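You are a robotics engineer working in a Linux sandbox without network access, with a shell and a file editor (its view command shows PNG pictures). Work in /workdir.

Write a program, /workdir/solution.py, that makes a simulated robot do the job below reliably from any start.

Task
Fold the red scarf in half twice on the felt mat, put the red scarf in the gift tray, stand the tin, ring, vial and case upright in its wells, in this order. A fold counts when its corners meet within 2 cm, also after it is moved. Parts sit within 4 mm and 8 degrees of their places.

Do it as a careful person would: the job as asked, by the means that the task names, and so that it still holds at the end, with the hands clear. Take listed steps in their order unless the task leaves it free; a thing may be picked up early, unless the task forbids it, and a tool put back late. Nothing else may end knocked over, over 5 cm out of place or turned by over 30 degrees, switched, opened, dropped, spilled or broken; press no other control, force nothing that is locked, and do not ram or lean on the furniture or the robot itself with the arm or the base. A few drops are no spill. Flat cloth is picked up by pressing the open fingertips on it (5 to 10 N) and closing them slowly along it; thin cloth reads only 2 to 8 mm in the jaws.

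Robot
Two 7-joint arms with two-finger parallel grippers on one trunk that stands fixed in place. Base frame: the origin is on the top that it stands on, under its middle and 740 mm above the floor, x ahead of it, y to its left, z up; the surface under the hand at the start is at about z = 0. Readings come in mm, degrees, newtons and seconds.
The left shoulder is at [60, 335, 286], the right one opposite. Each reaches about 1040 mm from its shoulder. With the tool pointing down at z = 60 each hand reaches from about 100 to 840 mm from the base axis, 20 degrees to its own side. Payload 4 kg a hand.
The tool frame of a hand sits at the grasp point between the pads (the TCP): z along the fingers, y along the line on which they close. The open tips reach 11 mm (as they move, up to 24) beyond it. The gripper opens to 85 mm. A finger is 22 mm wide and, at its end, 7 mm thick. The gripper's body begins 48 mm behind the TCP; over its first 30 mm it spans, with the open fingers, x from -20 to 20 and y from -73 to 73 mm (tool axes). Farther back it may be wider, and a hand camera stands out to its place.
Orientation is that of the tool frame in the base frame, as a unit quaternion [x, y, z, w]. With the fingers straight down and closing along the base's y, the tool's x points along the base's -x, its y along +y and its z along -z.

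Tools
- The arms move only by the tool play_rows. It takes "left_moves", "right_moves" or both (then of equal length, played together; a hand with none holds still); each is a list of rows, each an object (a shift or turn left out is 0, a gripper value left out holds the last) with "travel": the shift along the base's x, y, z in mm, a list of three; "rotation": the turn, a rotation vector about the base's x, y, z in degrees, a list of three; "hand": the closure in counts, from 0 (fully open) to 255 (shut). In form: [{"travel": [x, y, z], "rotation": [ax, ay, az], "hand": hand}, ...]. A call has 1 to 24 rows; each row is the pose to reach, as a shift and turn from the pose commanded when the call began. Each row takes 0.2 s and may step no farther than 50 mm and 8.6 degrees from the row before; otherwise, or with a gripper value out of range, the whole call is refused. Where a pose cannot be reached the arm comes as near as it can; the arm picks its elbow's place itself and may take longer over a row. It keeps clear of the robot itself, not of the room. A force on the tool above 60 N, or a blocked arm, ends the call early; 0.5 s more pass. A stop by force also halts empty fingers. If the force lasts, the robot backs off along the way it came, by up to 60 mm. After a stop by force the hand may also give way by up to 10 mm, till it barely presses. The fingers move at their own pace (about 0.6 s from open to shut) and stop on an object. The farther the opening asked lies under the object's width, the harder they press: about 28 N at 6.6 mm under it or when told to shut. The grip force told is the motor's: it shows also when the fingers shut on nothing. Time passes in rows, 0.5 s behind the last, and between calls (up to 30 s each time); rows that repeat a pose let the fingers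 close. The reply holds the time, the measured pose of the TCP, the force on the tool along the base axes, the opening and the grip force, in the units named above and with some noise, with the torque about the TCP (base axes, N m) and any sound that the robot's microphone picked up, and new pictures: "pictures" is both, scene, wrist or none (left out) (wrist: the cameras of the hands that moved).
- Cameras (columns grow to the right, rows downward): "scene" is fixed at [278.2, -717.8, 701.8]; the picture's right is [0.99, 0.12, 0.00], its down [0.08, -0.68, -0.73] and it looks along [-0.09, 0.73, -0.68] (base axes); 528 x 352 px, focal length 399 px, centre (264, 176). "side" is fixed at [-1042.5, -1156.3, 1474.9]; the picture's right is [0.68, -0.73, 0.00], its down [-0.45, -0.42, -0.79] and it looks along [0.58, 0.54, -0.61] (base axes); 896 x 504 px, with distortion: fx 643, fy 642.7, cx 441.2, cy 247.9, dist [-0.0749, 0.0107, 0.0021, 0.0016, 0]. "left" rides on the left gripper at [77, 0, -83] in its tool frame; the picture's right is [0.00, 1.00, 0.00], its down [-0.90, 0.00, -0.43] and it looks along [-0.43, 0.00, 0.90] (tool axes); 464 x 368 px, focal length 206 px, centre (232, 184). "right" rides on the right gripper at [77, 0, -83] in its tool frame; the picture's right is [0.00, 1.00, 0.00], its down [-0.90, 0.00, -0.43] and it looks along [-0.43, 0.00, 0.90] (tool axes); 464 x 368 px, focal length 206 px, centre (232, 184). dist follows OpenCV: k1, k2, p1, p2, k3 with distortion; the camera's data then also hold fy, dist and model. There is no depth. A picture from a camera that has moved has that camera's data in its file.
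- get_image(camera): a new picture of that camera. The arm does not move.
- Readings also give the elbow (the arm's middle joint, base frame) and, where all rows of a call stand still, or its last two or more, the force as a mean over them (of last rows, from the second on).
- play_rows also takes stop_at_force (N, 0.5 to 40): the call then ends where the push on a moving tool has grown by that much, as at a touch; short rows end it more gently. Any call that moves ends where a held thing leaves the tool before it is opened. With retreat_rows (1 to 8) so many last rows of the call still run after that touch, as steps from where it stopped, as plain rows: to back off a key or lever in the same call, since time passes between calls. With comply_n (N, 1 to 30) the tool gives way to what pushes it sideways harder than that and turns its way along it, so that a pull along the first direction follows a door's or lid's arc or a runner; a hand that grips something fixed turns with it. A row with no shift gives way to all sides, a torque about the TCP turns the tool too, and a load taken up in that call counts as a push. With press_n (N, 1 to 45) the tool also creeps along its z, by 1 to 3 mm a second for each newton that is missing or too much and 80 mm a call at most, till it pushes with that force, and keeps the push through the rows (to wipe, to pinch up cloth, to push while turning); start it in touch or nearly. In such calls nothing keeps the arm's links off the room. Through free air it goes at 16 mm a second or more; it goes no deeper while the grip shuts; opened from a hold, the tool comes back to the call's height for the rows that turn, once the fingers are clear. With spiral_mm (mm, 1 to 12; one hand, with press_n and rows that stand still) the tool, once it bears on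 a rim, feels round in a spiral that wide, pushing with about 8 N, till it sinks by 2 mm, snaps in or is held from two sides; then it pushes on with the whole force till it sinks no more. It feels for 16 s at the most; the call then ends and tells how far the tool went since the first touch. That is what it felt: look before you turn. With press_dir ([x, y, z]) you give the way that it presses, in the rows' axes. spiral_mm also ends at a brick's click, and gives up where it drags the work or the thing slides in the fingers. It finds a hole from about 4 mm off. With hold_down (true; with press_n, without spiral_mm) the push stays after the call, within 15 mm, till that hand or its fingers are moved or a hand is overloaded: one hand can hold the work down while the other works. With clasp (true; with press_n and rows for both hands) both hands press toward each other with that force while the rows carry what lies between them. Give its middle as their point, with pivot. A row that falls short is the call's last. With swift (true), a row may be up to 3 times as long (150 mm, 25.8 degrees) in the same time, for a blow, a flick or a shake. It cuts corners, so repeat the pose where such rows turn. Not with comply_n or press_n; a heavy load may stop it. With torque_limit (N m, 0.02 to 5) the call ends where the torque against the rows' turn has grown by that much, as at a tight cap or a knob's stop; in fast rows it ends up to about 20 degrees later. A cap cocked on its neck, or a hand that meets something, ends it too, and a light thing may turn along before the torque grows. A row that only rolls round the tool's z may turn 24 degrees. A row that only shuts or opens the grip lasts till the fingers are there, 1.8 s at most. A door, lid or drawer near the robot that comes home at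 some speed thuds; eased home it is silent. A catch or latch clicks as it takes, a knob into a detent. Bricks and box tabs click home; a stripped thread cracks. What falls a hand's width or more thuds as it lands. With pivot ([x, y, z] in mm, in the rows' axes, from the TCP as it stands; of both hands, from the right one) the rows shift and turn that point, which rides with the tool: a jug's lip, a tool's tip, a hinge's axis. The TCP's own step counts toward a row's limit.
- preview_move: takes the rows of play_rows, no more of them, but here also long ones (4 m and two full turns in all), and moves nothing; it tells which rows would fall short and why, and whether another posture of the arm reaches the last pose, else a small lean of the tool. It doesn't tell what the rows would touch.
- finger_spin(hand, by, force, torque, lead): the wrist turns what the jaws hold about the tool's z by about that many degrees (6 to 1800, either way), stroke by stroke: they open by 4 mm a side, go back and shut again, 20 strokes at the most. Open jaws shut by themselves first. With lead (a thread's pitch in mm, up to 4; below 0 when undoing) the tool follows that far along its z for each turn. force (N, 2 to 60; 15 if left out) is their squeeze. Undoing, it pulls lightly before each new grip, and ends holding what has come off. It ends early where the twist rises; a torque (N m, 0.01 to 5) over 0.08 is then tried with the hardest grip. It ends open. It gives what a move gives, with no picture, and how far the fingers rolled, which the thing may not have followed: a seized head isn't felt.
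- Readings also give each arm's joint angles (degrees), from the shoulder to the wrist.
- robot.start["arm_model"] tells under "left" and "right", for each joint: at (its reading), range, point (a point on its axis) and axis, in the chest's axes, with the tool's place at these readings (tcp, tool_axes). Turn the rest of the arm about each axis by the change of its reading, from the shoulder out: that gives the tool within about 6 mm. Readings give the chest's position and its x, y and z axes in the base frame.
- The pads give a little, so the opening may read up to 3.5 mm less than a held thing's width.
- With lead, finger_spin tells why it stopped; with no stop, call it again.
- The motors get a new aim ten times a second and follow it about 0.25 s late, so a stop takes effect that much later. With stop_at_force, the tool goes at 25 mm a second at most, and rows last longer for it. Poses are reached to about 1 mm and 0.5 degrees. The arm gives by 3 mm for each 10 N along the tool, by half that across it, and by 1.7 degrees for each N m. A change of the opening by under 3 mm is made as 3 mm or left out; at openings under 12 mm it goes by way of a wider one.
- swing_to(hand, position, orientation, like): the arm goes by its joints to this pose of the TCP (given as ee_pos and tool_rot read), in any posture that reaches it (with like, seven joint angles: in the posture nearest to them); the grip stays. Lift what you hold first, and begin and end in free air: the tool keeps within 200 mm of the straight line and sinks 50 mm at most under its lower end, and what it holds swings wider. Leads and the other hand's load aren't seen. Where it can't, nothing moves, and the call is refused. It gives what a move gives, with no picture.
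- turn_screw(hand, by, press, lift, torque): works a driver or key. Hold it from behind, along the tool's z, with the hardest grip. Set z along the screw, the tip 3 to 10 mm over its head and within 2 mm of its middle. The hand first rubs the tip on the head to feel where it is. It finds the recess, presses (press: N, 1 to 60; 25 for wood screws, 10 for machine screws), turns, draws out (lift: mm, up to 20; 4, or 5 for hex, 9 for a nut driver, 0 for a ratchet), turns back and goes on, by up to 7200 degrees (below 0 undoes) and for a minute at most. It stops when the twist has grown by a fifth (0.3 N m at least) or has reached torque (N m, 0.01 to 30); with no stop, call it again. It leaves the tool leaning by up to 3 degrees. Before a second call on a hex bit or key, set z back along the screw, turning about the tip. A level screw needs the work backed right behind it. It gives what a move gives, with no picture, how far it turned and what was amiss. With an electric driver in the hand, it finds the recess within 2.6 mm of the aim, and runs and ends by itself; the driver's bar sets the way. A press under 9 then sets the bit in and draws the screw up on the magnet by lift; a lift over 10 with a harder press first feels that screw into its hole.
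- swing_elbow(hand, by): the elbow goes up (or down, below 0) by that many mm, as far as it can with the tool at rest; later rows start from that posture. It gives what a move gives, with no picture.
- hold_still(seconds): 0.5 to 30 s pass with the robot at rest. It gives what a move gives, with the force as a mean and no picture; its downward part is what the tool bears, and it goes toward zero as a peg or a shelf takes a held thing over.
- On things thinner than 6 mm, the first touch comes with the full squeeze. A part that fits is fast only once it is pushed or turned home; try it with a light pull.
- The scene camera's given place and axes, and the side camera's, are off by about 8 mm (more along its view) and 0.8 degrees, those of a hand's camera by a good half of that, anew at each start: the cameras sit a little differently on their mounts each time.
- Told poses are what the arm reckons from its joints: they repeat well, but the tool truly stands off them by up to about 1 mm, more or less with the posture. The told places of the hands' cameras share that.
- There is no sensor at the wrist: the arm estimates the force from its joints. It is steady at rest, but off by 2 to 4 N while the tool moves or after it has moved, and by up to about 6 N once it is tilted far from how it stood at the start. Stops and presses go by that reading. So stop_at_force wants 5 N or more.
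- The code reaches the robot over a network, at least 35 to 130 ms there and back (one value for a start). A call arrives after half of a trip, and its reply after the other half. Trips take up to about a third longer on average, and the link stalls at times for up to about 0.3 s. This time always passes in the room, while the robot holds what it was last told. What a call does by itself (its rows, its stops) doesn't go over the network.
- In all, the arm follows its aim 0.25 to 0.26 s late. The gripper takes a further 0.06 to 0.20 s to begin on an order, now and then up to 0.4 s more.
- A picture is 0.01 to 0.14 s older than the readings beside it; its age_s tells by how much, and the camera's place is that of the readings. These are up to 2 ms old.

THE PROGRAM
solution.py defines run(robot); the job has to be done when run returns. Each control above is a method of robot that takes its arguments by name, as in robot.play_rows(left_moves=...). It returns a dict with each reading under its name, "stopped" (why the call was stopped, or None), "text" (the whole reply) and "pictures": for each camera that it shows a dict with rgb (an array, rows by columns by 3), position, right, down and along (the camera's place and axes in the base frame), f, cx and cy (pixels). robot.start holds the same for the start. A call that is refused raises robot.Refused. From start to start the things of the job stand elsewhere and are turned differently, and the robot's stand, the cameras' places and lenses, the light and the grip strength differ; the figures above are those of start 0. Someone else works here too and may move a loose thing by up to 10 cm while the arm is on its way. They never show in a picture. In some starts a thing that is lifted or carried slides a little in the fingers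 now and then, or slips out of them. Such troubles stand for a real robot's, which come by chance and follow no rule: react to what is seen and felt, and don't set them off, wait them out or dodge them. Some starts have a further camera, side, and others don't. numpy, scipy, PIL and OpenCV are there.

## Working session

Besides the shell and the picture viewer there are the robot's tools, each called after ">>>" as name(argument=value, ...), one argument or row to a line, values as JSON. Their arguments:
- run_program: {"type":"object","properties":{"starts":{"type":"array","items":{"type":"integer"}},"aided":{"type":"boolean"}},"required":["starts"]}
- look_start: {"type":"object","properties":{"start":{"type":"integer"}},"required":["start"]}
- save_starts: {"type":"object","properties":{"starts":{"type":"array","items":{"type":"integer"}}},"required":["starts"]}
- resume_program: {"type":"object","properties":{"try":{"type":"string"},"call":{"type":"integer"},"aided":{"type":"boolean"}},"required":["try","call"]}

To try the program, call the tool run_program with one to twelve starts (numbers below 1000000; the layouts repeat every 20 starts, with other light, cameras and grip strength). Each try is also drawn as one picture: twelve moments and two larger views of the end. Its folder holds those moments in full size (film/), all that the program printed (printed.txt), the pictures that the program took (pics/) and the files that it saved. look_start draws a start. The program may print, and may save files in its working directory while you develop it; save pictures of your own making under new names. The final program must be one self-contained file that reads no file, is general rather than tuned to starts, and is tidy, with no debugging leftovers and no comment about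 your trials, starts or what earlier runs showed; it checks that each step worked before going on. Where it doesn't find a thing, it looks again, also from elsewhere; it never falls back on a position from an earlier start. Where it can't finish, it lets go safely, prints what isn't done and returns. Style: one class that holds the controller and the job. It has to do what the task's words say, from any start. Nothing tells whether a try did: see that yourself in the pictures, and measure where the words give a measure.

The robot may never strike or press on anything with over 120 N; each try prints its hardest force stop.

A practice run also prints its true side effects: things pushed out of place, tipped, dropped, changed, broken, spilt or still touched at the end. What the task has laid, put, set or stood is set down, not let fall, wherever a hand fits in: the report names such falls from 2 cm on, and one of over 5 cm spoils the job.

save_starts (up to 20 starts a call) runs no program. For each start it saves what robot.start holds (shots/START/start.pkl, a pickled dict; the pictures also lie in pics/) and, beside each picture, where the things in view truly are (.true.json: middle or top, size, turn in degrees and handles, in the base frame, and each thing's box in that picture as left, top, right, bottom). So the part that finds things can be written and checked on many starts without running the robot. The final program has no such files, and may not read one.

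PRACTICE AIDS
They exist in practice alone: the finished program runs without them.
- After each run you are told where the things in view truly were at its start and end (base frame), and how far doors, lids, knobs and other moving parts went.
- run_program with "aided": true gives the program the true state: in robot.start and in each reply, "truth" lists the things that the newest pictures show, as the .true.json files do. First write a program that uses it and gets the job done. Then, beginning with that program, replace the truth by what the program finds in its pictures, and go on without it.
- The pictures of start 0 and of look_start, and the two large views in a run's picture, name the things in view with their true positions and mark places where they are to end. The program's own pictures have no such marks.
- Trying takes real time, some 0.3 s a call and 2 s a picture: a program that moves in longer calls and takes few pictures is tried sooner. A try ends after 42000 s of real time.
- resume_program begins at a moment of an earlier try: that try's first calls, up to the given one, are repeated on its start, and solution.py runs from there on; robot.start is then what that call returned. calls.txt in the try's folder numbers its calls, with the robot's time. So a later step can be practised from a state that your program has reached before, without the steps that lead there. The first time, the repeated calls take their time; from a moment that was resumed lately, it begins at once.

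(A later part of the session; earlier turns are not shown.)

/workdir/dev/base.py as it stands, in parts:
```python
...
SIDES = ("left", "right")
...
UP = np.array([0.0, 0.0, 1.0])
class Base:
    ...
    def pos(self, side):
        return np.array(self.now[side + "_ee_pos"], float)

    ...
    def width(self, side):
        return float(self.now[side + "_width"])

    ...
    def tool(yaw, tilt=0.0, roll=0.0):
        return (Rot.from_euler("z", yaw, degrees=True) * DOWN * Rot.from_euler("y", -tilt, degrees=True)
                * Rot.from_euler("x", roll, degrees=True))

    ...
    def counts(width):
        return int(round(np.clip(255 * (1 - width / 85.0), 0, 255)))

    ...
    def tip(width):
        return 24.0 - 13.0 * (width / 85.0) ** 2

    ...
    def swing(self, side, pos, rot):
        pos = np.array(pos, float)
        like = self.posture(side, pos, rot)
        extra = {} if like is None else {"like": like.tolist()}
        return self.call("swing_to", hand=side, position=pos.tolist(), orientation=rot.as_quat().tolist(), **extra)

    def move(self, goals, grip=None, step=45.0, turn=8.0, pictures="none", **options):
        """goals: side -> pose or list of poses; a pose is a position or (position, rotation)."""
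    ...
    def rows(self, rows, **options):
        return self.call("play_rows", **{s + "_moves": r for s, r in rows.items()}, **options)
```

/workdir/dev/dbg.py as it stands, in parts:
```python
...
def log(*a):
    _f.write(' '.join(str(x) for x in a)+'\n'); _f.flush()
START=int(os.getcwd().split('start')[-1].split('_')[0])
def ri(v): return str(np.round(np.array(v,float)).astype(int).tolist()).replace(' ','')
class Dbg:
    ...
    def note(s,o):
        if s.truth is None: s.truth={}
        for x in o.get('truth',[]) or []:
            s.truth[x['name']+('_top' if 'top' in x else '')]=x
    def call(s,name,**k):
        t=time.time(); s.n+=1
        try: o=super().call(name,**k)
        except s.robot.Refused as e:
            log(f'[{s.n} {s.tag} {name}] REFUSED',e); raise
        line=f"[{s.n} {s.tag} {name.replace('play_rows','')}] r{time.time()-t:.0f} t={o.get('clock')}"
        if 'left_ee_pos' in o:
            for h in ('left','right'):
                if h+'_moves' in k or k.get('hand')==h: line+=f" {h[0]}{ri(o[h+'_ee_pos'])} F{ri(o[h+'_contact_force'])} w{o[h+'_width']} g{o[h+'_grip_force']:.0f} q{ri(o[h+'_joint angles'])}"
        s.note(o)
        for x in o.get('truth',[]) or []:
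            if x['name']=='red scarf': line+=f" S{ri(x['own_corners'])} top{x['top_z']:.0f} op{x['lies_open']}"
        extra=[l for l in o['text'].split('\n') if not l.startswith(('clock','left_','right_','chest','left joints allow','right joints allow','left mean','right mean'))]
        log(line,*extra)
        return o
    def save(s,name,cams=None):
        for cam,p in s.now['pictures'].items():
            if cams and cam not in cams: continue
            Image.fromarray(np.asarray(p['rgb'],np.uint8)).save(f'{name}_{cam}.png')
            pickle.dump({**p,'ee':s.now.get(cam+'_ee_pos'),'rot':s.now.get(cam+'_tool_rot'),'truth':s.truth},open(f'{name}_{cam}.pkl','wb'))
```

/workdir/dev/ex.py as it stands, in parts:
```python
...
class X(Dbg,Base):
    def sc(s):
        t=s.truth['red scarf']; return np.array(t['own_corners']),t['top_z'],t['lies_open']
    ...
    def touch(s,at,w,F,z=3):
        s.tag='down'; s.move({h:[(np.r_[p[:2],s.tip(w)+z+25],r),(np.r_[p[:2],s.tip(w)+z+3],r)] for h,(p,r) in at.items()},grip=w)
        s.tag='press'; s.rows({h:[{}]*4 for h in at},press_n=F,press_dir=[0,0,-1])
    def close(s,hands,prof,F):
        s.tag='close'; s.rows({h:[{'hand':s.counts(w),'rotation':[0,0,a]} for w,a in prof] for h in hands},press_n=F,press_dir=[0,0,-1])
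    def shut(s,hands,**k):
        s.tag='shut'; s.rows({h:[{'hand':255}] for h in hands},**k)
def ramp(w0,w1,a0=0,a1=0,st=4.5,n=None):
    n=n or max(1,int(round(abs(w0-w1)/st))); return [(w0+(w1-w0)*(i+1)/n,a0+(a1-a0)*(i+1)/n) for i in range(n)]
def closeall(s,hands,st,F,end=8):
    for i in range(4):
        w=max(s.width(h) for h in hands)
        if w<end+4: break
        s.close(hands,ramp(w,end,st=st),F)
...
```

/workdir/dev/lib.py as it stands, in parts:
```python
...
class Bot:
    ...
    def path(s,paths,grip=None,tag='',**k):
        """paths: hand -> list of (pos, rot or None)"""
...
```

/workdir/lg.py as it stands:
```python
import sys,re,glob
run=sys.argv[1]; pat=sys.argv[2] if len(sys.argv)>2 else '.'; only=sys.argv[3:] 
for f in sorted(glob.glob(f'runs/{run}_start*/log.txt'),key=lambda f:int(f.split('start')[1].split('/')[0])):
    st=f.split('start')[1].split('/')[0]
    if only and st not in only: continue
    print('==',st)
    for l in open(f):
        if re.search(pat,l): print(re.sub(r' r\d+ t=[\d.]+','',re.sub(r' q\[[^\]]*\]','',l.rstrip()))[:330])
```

View /tmp/a.png

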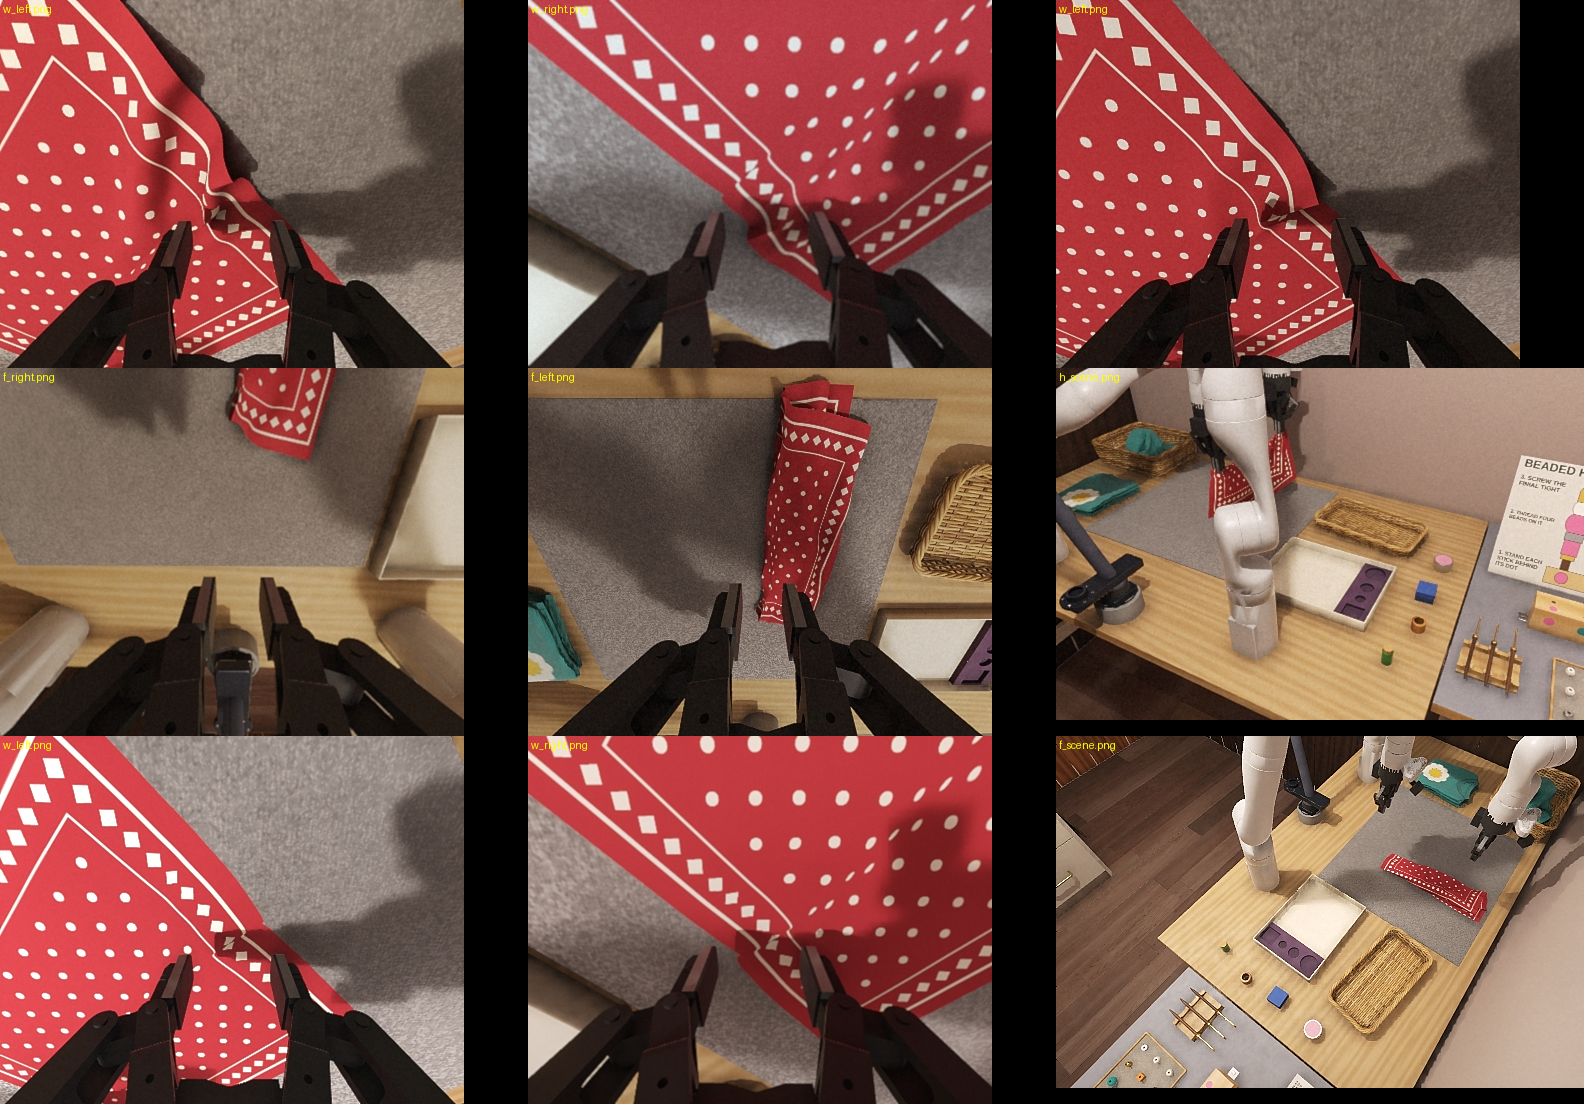

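```bash
cd /workdir
for r in 002 003 004 005 006; do echo "== $r"; ls -d runs/${r}_* | wc -l; f=$(ls -d runs/${r}_* | head -1); cat $f/solution.py | cut -c1-230 | head -24; done
```

```text
== 002
1
import os, sys, time, pickle
import numpy as np
from scipy.spatial.transform import Rotation as R
def run(robot):
    print(os.getcwd(), os.listdir('.'), os.path.exists('/workdir/tbl.py'))
    print([a for a in dir(robot) if not a.startswith('_')])
    print(robot.start.keys()); print(robot.start['truth'])
    cmd={h:np.array(robot.start[h+'_ee_pos']) for h in('left','right')}
    def go(l,r,hand=None,n=None,**k):
        d={'left':np.array(l)-cmd['left'],'right':np.array(r)-cmd['right']}
        n=n or int(max(np.linalg.norm(v) for v in d.values())/40)+1
        a={h+'_moves':[dict(travel=(d[h]*(i+1)/n).tolist(),**({} if hand is None else {'hand':hand})) for i in range(n)] for h in d}
        t=time.time(); o=robot.play_rows(**a,**k); print('---',time.time()-t); print(o['text'])
        for h in d: cmd[h]=cmd[h]+d[h]
        return o
    o=go([555,205,60],[555,-100,60],hand=140,pictures='both')
    print(o.keys())
    print(robot.preview_move(left_moves=[dict(travel=[-400,100,0])]))
    o=go([555,205,30],[555,-100,30],pictures='both')
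    o=go([555,205,30],[555,-100,30],n=8,press_n=7,pictures='both')
    rows=[dict(hand=int(140+115*(i+1)/10)) for i in range(10)]+[dict(hand=255)]*2
    t=time.time();o=robot.play_rows(left_moves=rows,right_moves=rows,press_n=7,pictures='both');print('---',time.time()-t); print(o['text'])
    rows=[dict(travel=[-5*(i+1),0,10*(i+1)]) for i in range(8)]
    t=time.time();o=robot.play_rows(left_moves=rows,right_moves=rows,pictures='both');print('---',time.time()-t); print(o['text'])
== 003
2
import sys; sys.path.insert(0,'/workdir/dev')
from lib import *
def run(robot):
    b=Bot(robot)
    c=[x for x in robot.start['truth'] if x['name']=='red scarf'][0]['centre']
    y=c[1]
    def test(pl,pr,wl,wr,steps,f=7):
        b.go({'left':(pl+[70],rot()),'right':(pr+[70],rot())},grip={'left':cnt(wl),'right':cnt(wr)},tag='over')
        z=lambda w: 3+24-13*(w/85)**2+3
        b.go({'left':pl+[z(wl)],'right':pr+[z(wr)]},tag='down')
        b.rows({h:[{}]*4 for h in H},press_n=f,tag='press')
        rows={h:[{'hand':cnt(w+(14-w)*(i+1)/steps)} for i in range(steps)]+[{'hand':255}] for h,w in(('left',wl),('right',wr))}
        b.rows(rows,press_n=f,tag='close',pictures='wrist')
        b.up(H,[0,0,70],step=20,tag='lift',pictures='wrist')
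        b.go({'left':pl+[35],'right':pr+[35]},tag='lower')
        b.rows({h:[{'hand':cnt(50)}] for h in H},tag='open')
        b.up(H,[0,0,70],tag='up',pictures='wrist')
    if y==53:
        test([555,y+130],[555,y-140],80,60,0)
        test([250,y+135],[250,y-150],65,45,0)
    else:
        test([505,y+130],[505,y-140],80,60,3)
        test([200,y+135],[300,y-150],65,45,3)
== 004
6
import sys; sys.path.insert(0,'/workdir/dev')
from lib import *
V={14:('A',20),4:('A',28),11:('B',20),13:('B',28),34:('C',30),24:('D',34)}
def run(robot):
    b=Bot(robot); kind,w=V[START]
    cx,cy,_=[x for x in robot.start['truth'] if x['name']=='red scarf'][0]['centre']
    du,dv,yl,yr={'A':(12,w/2+5,0,0),'B':(w/2+5,12,90,90),'C':(w/2-3,12,90,90),'D':(10,10,135,45)}[kind]
    P={'left':np.array([cx+180-du,cy+180-dv,0]),'right':np.array([cx+180-du,cy-180+dv,0])}
    Y={'left':rot(yl),'right':rot(yr)}
    b.go({h:(P[h]+[0,0,60],Y[h]) for h in H},grip=cnt(w),tag='over')
    b.go({h:P[h]+[0,0,tipz(w)+5] for h in H},tag='down')
    b.rows({h:[{}]*3 for h in H},press_n=7,tag='press')
    b.rows({h:[{'hand':cnt(14)},{'hand':255}] for h in H},press_n=7,tag='close',pictures='wrist')
    for h in H: b.save('1close',h)
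    if min(b.o[h+'_grip_force'] for h in H)<15: b.rows({h:[{'hand':255}]*2 for h in H},tag='again')
    L=180-du
    paths={h:[(np.array([cx+L*np.cos(a),P[h][1],30+0.75*L*np.sin(a)]),None) for a in np.linspace(0,np.pi,21)[1:]] for h in H}
    o=b.path({h:v[:10] for h,v in paths.items()},tag='up',pictures='wrist')
    for h in H: b.save('2up',h)
    if o['stopped']: return
    b.path({h:v[10:] for h,v in paths.items()},tag='over',pictures='wrist')
    for h in H: b.save('3over',h)
    b.rows({h:[{'hand':cnt(w+6)}] for h in H},tag='open')
    b.up(H,[0,0,60],tag='up')
== 005
6
import sys; sys.path.insert(0,'/workdir/dev')
from lib import *
V={14:[(15,10,1),(22,10,1)],4:[(22,10,1),(30,10,1)],11:[(30,10,1),(15,10,1)],13:[(22,10,0),(10,15,1)],34:[(10,15,1),(30,4,0)],24:[(40,8,1),(22,10,0)]}
def run(robot):
    b=Bot(robot); b.scarf=[x for x in robot.start['truth'] if x['name']=='red scarf'][0]
    q=0.5**.5
    for k,(d,g,keep) in enumerate(V[START]):
        C=b.scarf['own_corners']
        if k==0: spec={'left':(C[3],(-q,-q),d,g,keep,135),'right':(C[2],(-q,q),d,g,keep,45)}
        else: spec={'left':(C[0],(q,-q),d,g,keep,45),'right':(C[1],(q,q),d,g,keep,135)}
        print('== test',d,g,keep)
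        pinch(b,spec,pictures='wrist')
        for h in H: b.save(f'{k}a',h)
        p={h:b.pos(h) for h in H}
        sx=-1 if k==0 else 1
        b.go({h:p[h]+[sx*30,0,120] for h in H},step=25,tag='lift')
        b.go({h:p[h]+[-sx*(60 if k==0 else 0),0,5] for h in H},step=25,tag='lower')
        b.rows({h:[{'hand':cnt(25)}] for h in H},tag='open')
        b.up(H,[0,0,70],tag='up',pictures='wrist')
        for h in H: b.save(f'{k}b',h)
== 006
12
import sys; sys.path.insert(0,'/workdir/dev')
from lib import *
T=[('C',45,5,12,7),('C',60,5,12,7),('C',45,-8,12,7),('C',60,-8,12,7),('D',50,5,0,7),('D',65,5,0,7),('D',55,-15,0,7),('C',35,5,12,18),('D',35,5,0,18),('C',35,5,12,3),('D',35,5,0,3),('C',45,5,30,7)]
S=[0,1,3,5,7,8,10,17,20,21,23,25]
def run(robot):
    b=Bot(robot); b.scarf=[x for x in robot.start['truth'] if x['name']=='red scarf'][0]
    q=0.5**.5; i=S.index(START)
    for k,(kind,d,g,dv,F) in enumerate([T[i],T[(i+5)%12]]):
        C=np.array(b.scarf['own_corners'])[:,:2]
        sx=1 if k==0 else -1
        cl,cr=(C[0],C[1]) if k==0 else (C[3],C[2])
        if kind=='D': spec={'left':(cl,(sx*q,-q),d,g,1,45 if k==0 else 135),'right':(cr,(sx*q,q),d,g,1,135 if k==0 else 45)}
        else: spec={'left':(cl-[0,dv],(sx,0),d,g,1,90),'right':(cr+[0,dv],(sx,0),d,g,1,90)}
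        print('== test',kind,d,g,dv,F)
        pinch(b,spec,force=F,pictures='wrist')
        for h in H: b.save(f'{k}a',h)
        p={h:b.pos(h) for h in H}
        b.go({h:p[h]+[sx*5,0,45] for h in H},step=25,tag='lift')
        b.go({h:p[h]+[-sx*15,0,4] for h in H},step=25,tag='lower')
        b.rows({h:[{'hand':cnt(30)}] for h in H},tag='open')
        b.up(H,[0,0,70],tag='up',pictures='wrist')
        for h in H: b.save(f'{k}b',h)
```

```bash
cd /workdir; python3 lg.py 010 '^T' | grep -v == | awk '{print $2,$4,$5,$6,$7,$8,$9,$10,$11,$12,$13,$15,$16,$17,$18,$19,$20,$21,$22,$23,$24}' | sort -k3,3n -k7,7n -k9,9n -k11,11n
```

```text
2 F 8 st 25 tilt 0 w 55 ins 12 pre 5.0 tops 5.0 13.0 14.0 gather 76 W 0.0
2 F 8 st 4.5 tilt 0 w 55 ins 12 pre 3.0 tops 3.0 3.0 6.0 gather 74 W 0.0
2 F 8 st 25 tilt 0 w 55 ins 24 pre 8.0 tops 8.0 28.0 31.0 gather 63 W 0.0
3 F 8 st 4.5 tilt 0 w 55 ins 24 pre 33.0 tops 33.0 33.0 34.0 gather 65 W 0.0
1 F 8 st 4.5 tilt 0 w 55 ins 36 pre 3.0 tops 3.0 3.0 13.0 gather 67 W 0.0
2 F 8 st 25 tilt 0 w 55 ins 36 pre 6.0 tops 6.0 21.0 26.0 gather 75 W 0.0
0 F 8 st 25 tilt 0 w 78 ins 12 pre 3.0 tops 3.0 20.0 22.0 gather 93 W 0.0
0 F 8 st 4.5 tilt 0 w 78 ins 12 pre 3.0 tops 3.0 3.0 4.0 gather 92 W 0.0
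0 F 8 st 25 tilt 0 w 78 ins 24 pre 3.0 tops 3.0 3.0 3.0 gather 96 W 0.0
3 F 8 st 4.5 tilt 0 w 78 ins 24 pre 22.0 tops 22.0 31.0 31.0 gather 93 W 1.7
0 F 8 st 25 tilt 0 w 78 ins 36 pre 3.0 tops 3.0 3.0 3.0 gather 101 W 0.0
1 F 8 st 4.5 tilt 0 w 78 ins 36 pre 3.0 tops 3.0 3.0 3.0 gather 97 W 0.0
1 F 8 st 25 tilt 25 w 55 ins 12 pre 7.0 tops 7.0 8.0 9.0 gather 62 W 0.0
1 F 8 st 4.5 tilt 25 w 55 ins 12 pre 23.0 tops 22.0 33.0 33.0 gather 68 W 1.7
1 F 8 st 25 tilt 25 w 55 ins 24 pre 3.0 tops 3.0 3.0 21.0 gather 65 W 0.0
1 F 8 st 4.5 tilt 25 w 55 ins 24 pre 5.0 tops 5.0 20.0 21.0 gather 63 W 1.6
2 F 8 st 4.5 tilt 25 w 55 ins 36 pre 3.0 tops 3.0 3.0 22.0 gather 78 W 0.0
3 F 8 st 25 tilt 25 w 55 ins 36 pre 6.0 tops 6.0 6.0 6.0 gather 71 W 0.0
1 F 8 st 25 tilt 25 w 78 ins 12 pre 18.0 tops 18.0 33.0 33.0 gather 82 W 1.6
2 F 8 st 4.5 tilt 25 w 78 ins 12 pre 11.0 tops 11.0 40.0 43.0 gather 99 W 0.0
0 F 8 st 25 tilt 25 w 78 ins 24 pre 3.0 tops 3.0 3.0 6.0 gather 85 W 0.0
3 F 8 st 4.5 tilt 25 w 78 ins 24 pre 11.0 tops 11.0 22.0 25.0 gather 94 W 0.0
0 F 8 st 4.5 tilt 25 w 78 ins 36 pre 3.0 tops 3.0 3.0 12.0 gather 91 W 0.0
3 F 8 st 25 tilt 25 w 78 ins 36 pre 30.0 tops 31.0 35.0 36.0 gather 100 W 1.7
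0 F 25 st 25 tilt 0 w 55 ins 12 pre 3.0 tops 3.0 3.0 3.0 gather 62 W 3.2
1 F 25 st 4.5 tilt 0 w 55 ins 12 pre 3.0 tops 3.0 3.0 3.0 gather 50 W 8.0
1 F 25 st 4.5 tilt 0 w 55 ins 24 pre 19.0 tops 17.0 27.0 26.0 gather 65 W 2.0
3 F 25 st 25 tilt 0 w 55 ins 24 pre 32.0 tops 32.0 47.0 47.0 gather 52 W 8.8
3 F 25 st 25 tilt 0 w 55 ins 36 pre 28.0 tops 27.0 27.0 27.0 gather 54 W 2.0
3 F 25 st 4.5 tilt 0 w 55 ins 36 pre 39.0 tops 39.0 44.0 44.0 gather 71 W 0.0
1 F 25 st 25 tilt 0 w 78 ins 12 pre 18.0 tops 17.0 27.0 27.0 gather 88 W 1.5
2 F 25 st 4.5 tilt 0 w 78 ins 12 pre 35.0 tops 35.0 32.0 35.0 gather 100 W 0.0
1 F 25 st 4.5 tilt 0 w 78 ins 24 pre 4.0 tops 4.0 12.0 15.0 gather 92 W 0.5
2 F 25 st 25 tilt 0 w 78 ins 24 pre 26.0 tops 26.0 31.0 31.0 gather 83 W 8.7
0 F 25 st 25 tilt 0 w 78 ins 36 pre 3.0 tops 3.0 5.0 5.0 gather 90 W 6.7
3 F 25 st 4.5 tilt 0 w 78 ins 36 pre 19.0 tops 19.0 30.0 30.0 gather 89 W 8.1
0 F 25 st 4.5 tilt 25 w 55 ins 12 pre 3.0 tops 3.0 22.0 22.0 gather 51 W 8.0
2 F 25 st 25 tilt 25 w 55 ins 12 pre 27.0 tops 27.0 39.0 43.0 gather 71 W 1.5
0 F 25 st 4.5 tilt 25 w 55 ins 24 pre 3.0 tops 3.0 21.0 21.0 gather 54 W 7.0
2 F 25 st 25 tilt 25 w 55 ins 24 pre 34.0 tops 34.0 33.0 33.0 gather 59 W 7.4
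0 F 25 st 25 tilt 25 w 55 ins 36 pre 3.0 tops 3.0 19.0 19.0 gather 57 W 6.3
3 F 25 st 4.5 tilt 25 w 55 ins 36 pre 17.0 tops 17.0 29.0 29.0 gather 63 W 1.2
2 F 25 st 25 tilt 25 w 78 ins 12 pre 6.0 tops 6.0 16.0 20.0 gather 83 W 6.5
3 F 25 st 4.5 tilt 25 w 78 ins 12 pre 40.0 tops 40.0 47.0 47.0 gather 80 W 6.5
0 F 25 st 4.5 tilt 25 w 78 ins 24 pre 3.0 tops 3.0 3.0 3.0 gather 81 W 8.8
2 F 25 st 25 tilt 25 w 78 ins 24 pre 19.0 tops 19.0 30.0 30.0 gather 94 W 1.6
1 F 25 st 25 tilt 25 w 78 ins 36 pre 4.0 tops 4.0 4.0 4.0 gather 93 W 0.7
3 F 25 st 4.5 tilt 25 w 78 ins 36 pre 28.0 tops 28.0 39.0 42.0 gather 83 W 2.0
```

```bash
cd /workdir; cat > /tmp/v.py <<'E'
import sys,glob
from PIL import Image, ImageDraw
fs=[]
import re
for d in sorted(glob.glob('runs/010_start*')):
    for l in open(d+'/log.txt'):
        if l.startswith('T '):
            t=l.split(); k=int(t[1])
            if k==0: fs.append((f'{d}/a0_left.png',' '.join(t[3:13])+'\n'+' '.join(t[-6:])))
W=Image.new('RGB',(4*400,3*300))
for i,(f,t) in enumerate(fs):
    im=Image.open(f).crop((132,150,332,300)).resize((400,300),Image.LANCZOS); ImageDraw.Draw(im).text((3,3),t,fill=(255,255,0)); W.paste(im,(400*(i%4),300*(i//4)))
W.save('/tmp/a.png')
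E
python3 /tmp/v.py
```

```text
(no output)
```

View /tmp/a.png

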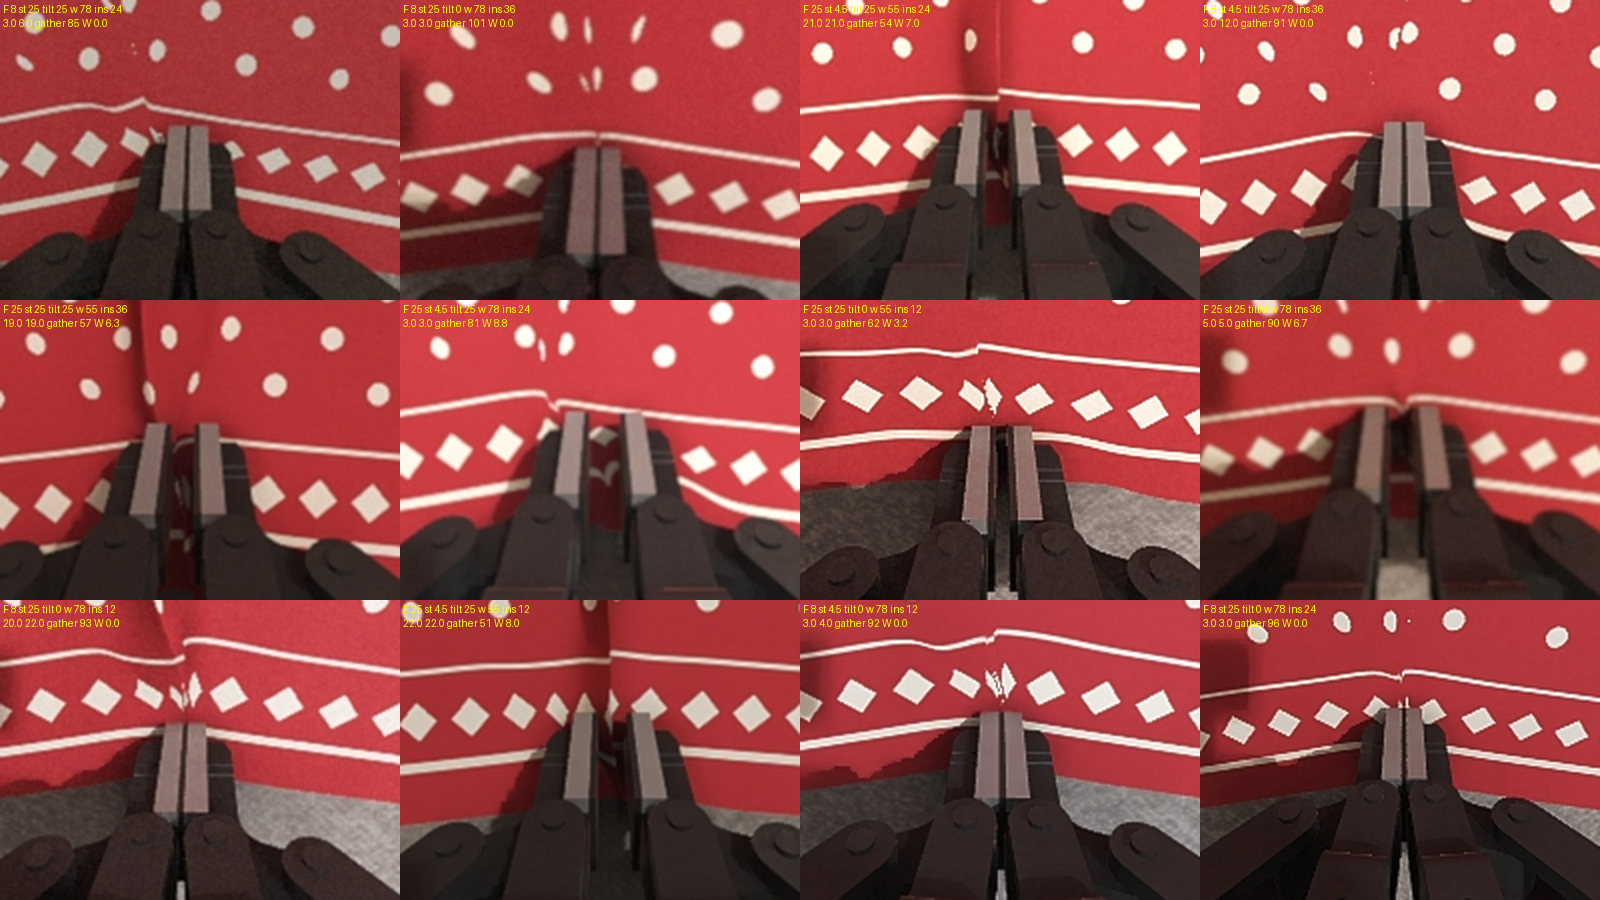

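```bash
cd /workdir; cat dev/lib.py | sed -n '/^def pinch/,$p' | cut -c1-200; grep -h -A12 "test C" runs/006_start3/log.txt runs/006_start5/log.txt  | cut -c1-260 | head -40
```

```text
def pinch(b,spec,force=7,pictures='none',tag=''):
    """spec: hand -> (corner xy, inward unit xy, d, g, keep, yaw); keep=1 holds the inner finger still"""
    P={};W={}
    for h,(c,u,d,g,keep,yaw) in spec.items():
        W[h]=d+g; P[h]=np.r_[np.array(c[:2])+np.array(u)*(d-g)/2,0]
    b.go({h:(P[h]+[0,0,60],rot(spec[h][5])) for h in spec},grip={h:cnt(W[h]) for h in spec},tag='over')
    b.go({h:P[h]+[0,0,tipz(W[h])+5] for h in spec},tag='down')
    b.rows({h:[{}]*2 for h in spec},press_n=force,tag='press')
    n=max(2,int((min(W.values())-6)/4.5))
    rows={}
    for h,(c,u,d,g,keep,yaw) in spec.items():
        rows[h]=[{'hand':cnt(W[h]+(6-W[h])*(i+1)/n),'travel':(np.r_[u,0]*keep*(W[h]-6)/2*(i+1)/n).tolist()} for i in range(n)]
    b.rows(rows,press_n=force,tag='close')
    return b.rows({h:[{'hand':255}] for h in spec},tag='shut'+tag,pictures=pictures)
== test C 45 -8 12 7
[1 over] r5 t=3.7 l[248,520,61] F[2,-1,0] w36.8 g0 r[247,184,60] F[0,2,-2] w36.8 g0 S[[220,533,3],[220,173,3],[580,173,3],[580,533,3]] top3 op1.0
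[2 down] r8 t=5.2 l[246,520,27] F[-1,1,2] w36.4 g0 r[246,186,27] F[0,0,1] w36.8 g0 S[[220,533,3],[220,173,3],[580,173,3],[580,533,3]] top3 op1.0
[3 press] r5 t=6.2 l[246,520,27] F[-1,1,6] w36.8 g0 r[246,186,27] F[-1,-3,8] w36.8 g0 S[[220,533,3],[220,173,3],[580,173,3],[580,533,3]] top3 op1.0
[4 close] r19 t=8.4 l[260,521,28] F[-5,-1,9] w4.3 g1 r[260,187,28] F[-2,1,5] w4.8 g0 S[[252,534,3],[246,177,3],[575,172,3],[577,532,3]] top3 op0.95
[5 shut] r10 t=9.4 l[262,521,28] F[-2,-1,6] w0.0 g17 r[261,187,28] F[-2,0,6] w0.0 g17 S[[258,534,3],[250,177,3],[573,172,3],[576,532,3]] top3 op0.92
[6 lift] r12 t=11.3 l[266,521,70] F[-1,-1,0] w0.0 g17 r[266,186,69] F[-2,1,-2] w0.0 g17 S[[247,530,3],[242,177,3],[574,172,3],[575,532,3]] top3 op0.94
[7 lower] r3 t=12.3 l[247,520,32] F[0,-1,0] w0.0 g17 r[246,187,32] F[-1,1,-1] w0.0 g17 S[[247,530,3],[242,177,3],[574,172,3],[575,532,3]] top3 op0.94
[8 open] r3 t=13.4 l[246,520,32] F[0,0,1] w30.0 g0 r[246,187,32] F[-1,1,-1] w30.0 g0 S[[247,530,3],[242,177,3],[574,172,3],[575,532,3]] top3 op0.94
[9 up] r3 t=14.4 l[246,520,102] F[0,-1,0] w30.0 g0 r[246,186,102] F[-1,0,-3] w30.0 g0 S[[247,530,3],[242,177,3],[574,172,3],[575,532,3]] top3 op0.94
== test C 35 5 12 18
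[10 over] r4 t=17.0 l[403,520,81] F[-2,-1,2] w40.0 g0 r[399,185,80] F[-2,0,0] w40.0 g0 S[[247,530,3],[242,177,3],[574,172,3],[575,532,3]] top3 op0.94 right hand out of reach, approached as far as the arm can: row 4 (row 4: joint 7 at its end (1 is at the shoul
[11 down] r2 t=18.5 l[442,521,68] F[0,-2,0] w40.0 g0 r[399,185,81] F[-2,0,1] w40.0 g0 S[[247,530,3],[242,177,3],[574,172,3],[575,532,3]] top3 op0.94 right hand out of reach, approached as far as the arm can: row 1 (row 1: joint 7 at its end (1 is at the should
[12 press] r2 t=19.4 l[441,521,56] F[0,0,1] w40.0 g0 r[400,185,69] F[-2,1,0] w40.0 g0 S[[247,530,3],[242,177,3],[574,172,3],[575,532,3]] top3 op0.94
[13 close] r7 t=21.4 l[424,521,31] F[2,-1,2] w6.0 g0 r[382,185,40] F[-2,1,1] w6.0 g0 S[[247,530,3],[242,177,3],[574,172,3],[575,532,3]] top3 op0.94
[14 shut] r6 t=23.1 l[426,520,32] F[1,-1,1] w0.0 g17 r[382,185,40] F[-2,1,2] w0.0 g17 S[[247,530,3],[242,177,3],[574,172,3],[575,532,3]] top3 op0.94
[15 lift] r4 t=24.3 l[420,521,77] F[0,0,1] w0.0 g17 r[377,185,84] F[-3,0,0] w0.0 g17 S[[247,530,3],[242,177,3],[574,172,3],[575,532,3]] top3 op0.94
[16 lower] r4 t=25.2 l[441,520,35] F[1,-1,1] w0.0 g17 r[397,185,43] F[-2,0,0] w0.0 g16 S[[247,530,3],[242,177,3],[574,172,3],[575,532,3]] top3 op0.94
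[17 open] r5 t=26.4 l[441,520,35] F[1,-1,1] w30.0 g0 r[397,185,43] F[-2,-1,-1] w30.0 g0 S[[247,530,3],[242,177,3],[574,172,3],[575,532,3]] top3 op0.94
[18 up] r4 t=27.5 l[440,520,105] F[0,-1,0] w30.0 g0 r[398,183,113] F[0,1,-3] w30.0 g0 S[[247,530,3],[242,177,3],[574,172,3],[575,532,3]] top3 op0.94
--
== test C 60 -8 12 7
[1 over] r5 t=4.0 l[254,521,60] F[2,1,-2] w52.4 g0 r[254,185,60] F[0,0,0] w52.4 g0 S[[220,533,3],[220,173,3],[580,173,3],[580,533,3]] top3 op1.0
[2 down] r3 t=4.8 l[254,521,25] F[1,1,-1] w52.4 g0 r[254,185,25] F[-2,0,0] w52.4 g0 S[[220,533,3],[220,173,3],[580,173,3],[580,533,3]] top3 op1.0
[3 press] r8 t=5.8 l[254,521,24] F[0,0,10] w52.8 g2 r[254,185,24] F[-2,-3,9] w52.8 g2 S[[220,533,3],[220,173,3],[580,173,3],[580,533,3]] top3 op1.0
[4 close] r24 t=8.9 l[277,520,28] F[0,1,6] w6.4 g0 r[277,186,28] F[-1,0,7] w6.4 g0 S[[268,533,3],[263,175,3],[575,176,3],[572,536,3]] top18 op0.89
[5 shut] r13 t=10.1 l[277,520,28] F[1,0,8] w1.5 g33 r[276,186,28] F[-1,1,7] w1.5 g33 S[[271,533,3],[265,175,3],[574,176,3],[572,536,3]] top18 op0.88
[6 lift] r24 t=12.2 l[282,520,70] F[1,0,-2] w1.5 g33 r[282,184,69] F[0,1,0] w1.5 g33 S[[277,531,40],[274,176,35],[569,177,3],[564,537,3]] top60 op0.84
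[7 lower] r13 t=13.2 l[262,521,32] F[0,1,-2] w1.5 g32 r[261,186,32] F[-1,1,1] w1.5 g33 S[[255,532,3],[250,177,3],[557,175,3],[555,535,3]] top24 op0.88
[8 open] r8 t=14.3 l[262,521,32] F[0,1,-2] w29.5 g0 r[262,186,32] F[-1,2,1] w29.5 g0 S[[245,532,3],[242,178,3],[557,175,3],[555,535,3]] top18 op0.9
[9 up] r5 t=15.3 l[262,521,102] F[1,1,-2] w29.5 g0 r[262,186,102] F[0,2,0] w29.5 g0 S[[245,532,3],[242,178,3],[557,175,3],[555,535,3]] top18 op0.9
== test D 35 5 0 18
[10 over] r4 t=17.8 l[544,524,60] F[0,1,0] w39.6 g0 r[546,186,60] F[0,1,-1] w39.6 g0 S[[245,532,3],[242,178,3],[557,175,3],[555,535,3]] top18 op0.9
[11 down] r4 t=18.6 l[544,524,26] F[0,0,-1] w39.6 g0 r[548,185,26] F[0,3,6] w40.0 g1 S[[245,532,3],[242,178,3],[557,175,3],[555,535,3]] top18 op0.9
```

```bash
cd /workdir; cat >> dev/ex.py <<'E'
def edge(s,at,d,g,prof,F,pics='none'):
    """at: hand->(edge point xy, inward xy, yaw). prof: list of (w, roll); inner finger stays put"""
    def pose(h,w,roll):
        e,u,yaw=at[h]; u=np.r_[u,0]; R=Rot.from_rotvec(np.cross(UP,u)*np.radians(roll))
        inner=R.apply(u*w/2-UP*s.tip(w)); outer=R.apply(-u*w/2-UP*s.tip(w))
        p=np.r_[e,0]+u*d-inner; p[2]=3+max(1-inner[2],-outer[2])
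        return p,R*s.tool(yaw)
    w0,r0=d+g,prof[0][1]; P0={h:pose(h,w0,r0) for h in at}
    s.tag='down'; s.move({h:[(p+[0,0,30],r),(p+[0,0,3],r)] for h,(p,r) in P0.items()},grip=w0)
    s.tag='press'; s.rows({h:[{}]*4 for h in at},press_n=F,press_dir=[0,0,-1])
    s.tag='close'
    s.rows({h:[{'hand':s.counts(w),'travel':(pose(h,w,r)[0]-P0[h][0]).tolist(),'rotation':np.degrees((pose(h,w,r)[1]*P0[h][1].inv()).as_rotvec()).tolist()} for w,r in prof] for h in at},press_n=F,press_dir=[0,0,-1],pictures=pics)
X.edge=edge
E
cat > solution.py <<'E'
import sys; sys.path.insert(0,'/workdir/dev')
from ex import *
S=[20*i for i in range(2,14)]
MID=[('slow',60,7),('slow',45,7),('light',60,1.4),('light',60,.8),('light',60,.2),('light',45,.8),('hard',50,25),('hard',70,25),('hard',50,38),('hard',70,38),('hard',60,0),('hard',36,30)]
ED=[(k,d,F) for k in 'ABCD' for d in (30,45,60) for F in (6,14)]
def run(robot):
    b=X(robot); b.note(robot.start); i=S.index(START); kind,w,a=MID[i]
    c=np.array(b.truth['red scarf']['centre'][:2]); tl=a if kind=='hard' else 0
    P=lambda z:{'left':(np.r_[c+[0,162],z],b.tool(270,tl)),'right':(np.r_[c-[0,162],z],b.tool(90,tl))}
    for h,(p,r) in P(130).items(): b.swing(h,p,r)
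    if kind=='slow':
        b.touch(P(0),w,a); b.close(SIDES,[x for x in ramp(w,w-20,st=3.3) for _ in range(4)],a); t1=b.sc()[1]; b.closeall(SIDES,4.5,a)
    elif kind=='light':
        b.touch(P(0),w,6); z={h:b.pos(h)[2]+a+.3*0 for h in SIDES}; log('T z',z,[b.now[h+'_contact_force'][2] for h in SIDES])
        b.rows({h:[{'travel':[0,0,5]}] for h in SIDES}); b.move({h:np.r_[b.pos(h)[:2],z[h]] for h in SIDES})
        b.rows({h:[{'hand':b.counts(x),'travel':[0,0,b.tip(x)-b.tip(w)]} for x,_ in ramp(w,8,st=3.3)] for h in SIDES}); t1=b.sc()[1]
    else:
        b.touch(P(0),w,40); b.rows({h:[{}]*4 for h in SIDES},press_n=40,press_dir=[0,0,-1]); b.close(SIDES,ramp(w,w-18),40); t1=b.sc()[1]
        b.rows({h:[{'travel':[0,0,5]}] for h in SIDES}); b.closeall(SIDES,4.5,6)
    b.shut(SIDES,pictures='wrist'); b.save('m'); C,top,_=b.sc()
    log('T mid',kind,w,a,'t1',t1,'top',top,'W',b.width('left'),b.width('right'),'gather',ri(360-(C[[3,2],0]-C[[0,1],0])))
    b.rows({h:[{'hand':b.counts(30)}] for h in SIDES}); b.move({h:b.pos(h)+[0,0,60] for h in SIDES})
    for k,(ids,sx) in enumerate([((3,2),-1),((0,1),1)]):
        kind,d,F=ED[(i+12*k)]; g=6; w0=d+g; C=b.sc()[0]
        at={'left':(C[ids[0],:2]-[0,8],np.array([sx,0]),270),'right':(C[ids[1],:2]+[0,8],np.array([sx,0]),90)}
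        b.move({h:(np.r_[e+u*25,80],b.tool(y)) for h,(e,u,y) in at.items()})
        prof={'A':ramp(w0,w0-26,-4,6,st=3.3)+ramp(w0-26,8,6,6),
              'B':ramp(w0,w0-g-4,-3,-3,st=3.3)+ramp(w0-g-4,w0-g-11,-3,5,st=3.3)+ramp(w0-g-11,8,5,5),
              'C':ramp(w0,8,-2.5,-2.5),
              'D':ramp(w0,w0-g-10,-2.5,-2.5,st=3.3)+ramp(w0-g-10,w0-g-14,-2.5,8,n=2)+ramp(w0-g-14,8,8,8)}[kind]
        b.edge(at,d,g,prof,F); b.shut(SIDES,pictures='wrist'); b.save(f'e{k}'); W=[b.width(h) for h in SIDES]; C1=b.sc()[0]; p0={h:b.pos(h) for h in SIDES}
        b.move({h:b.pos(h)+[sx*5,0,40] for h in SIDES},step=20); C2=b.sc()[0]
        log('T edge',kind,d,F,'W',W,'corner-hand',[ri(C1[j]-np.r_[p0[h][:2],0]) for j,h in zip(ids,SIDES)],'liftz',ri(C2[list(ids),2]),'body',ri(C1[[3-j for j in ids],0]-C[[3-j for j in ids],0]))
        b.move({h:p0[h]+[-sx*15,0,5] for h in SIDES}); b.rows({h:[{'hand':b.counts(30)}] for h in SIDES}); b.move({h:b.pos(h)+[0,0,60] for h in SIDES})
E
```

```text
(no output)
```

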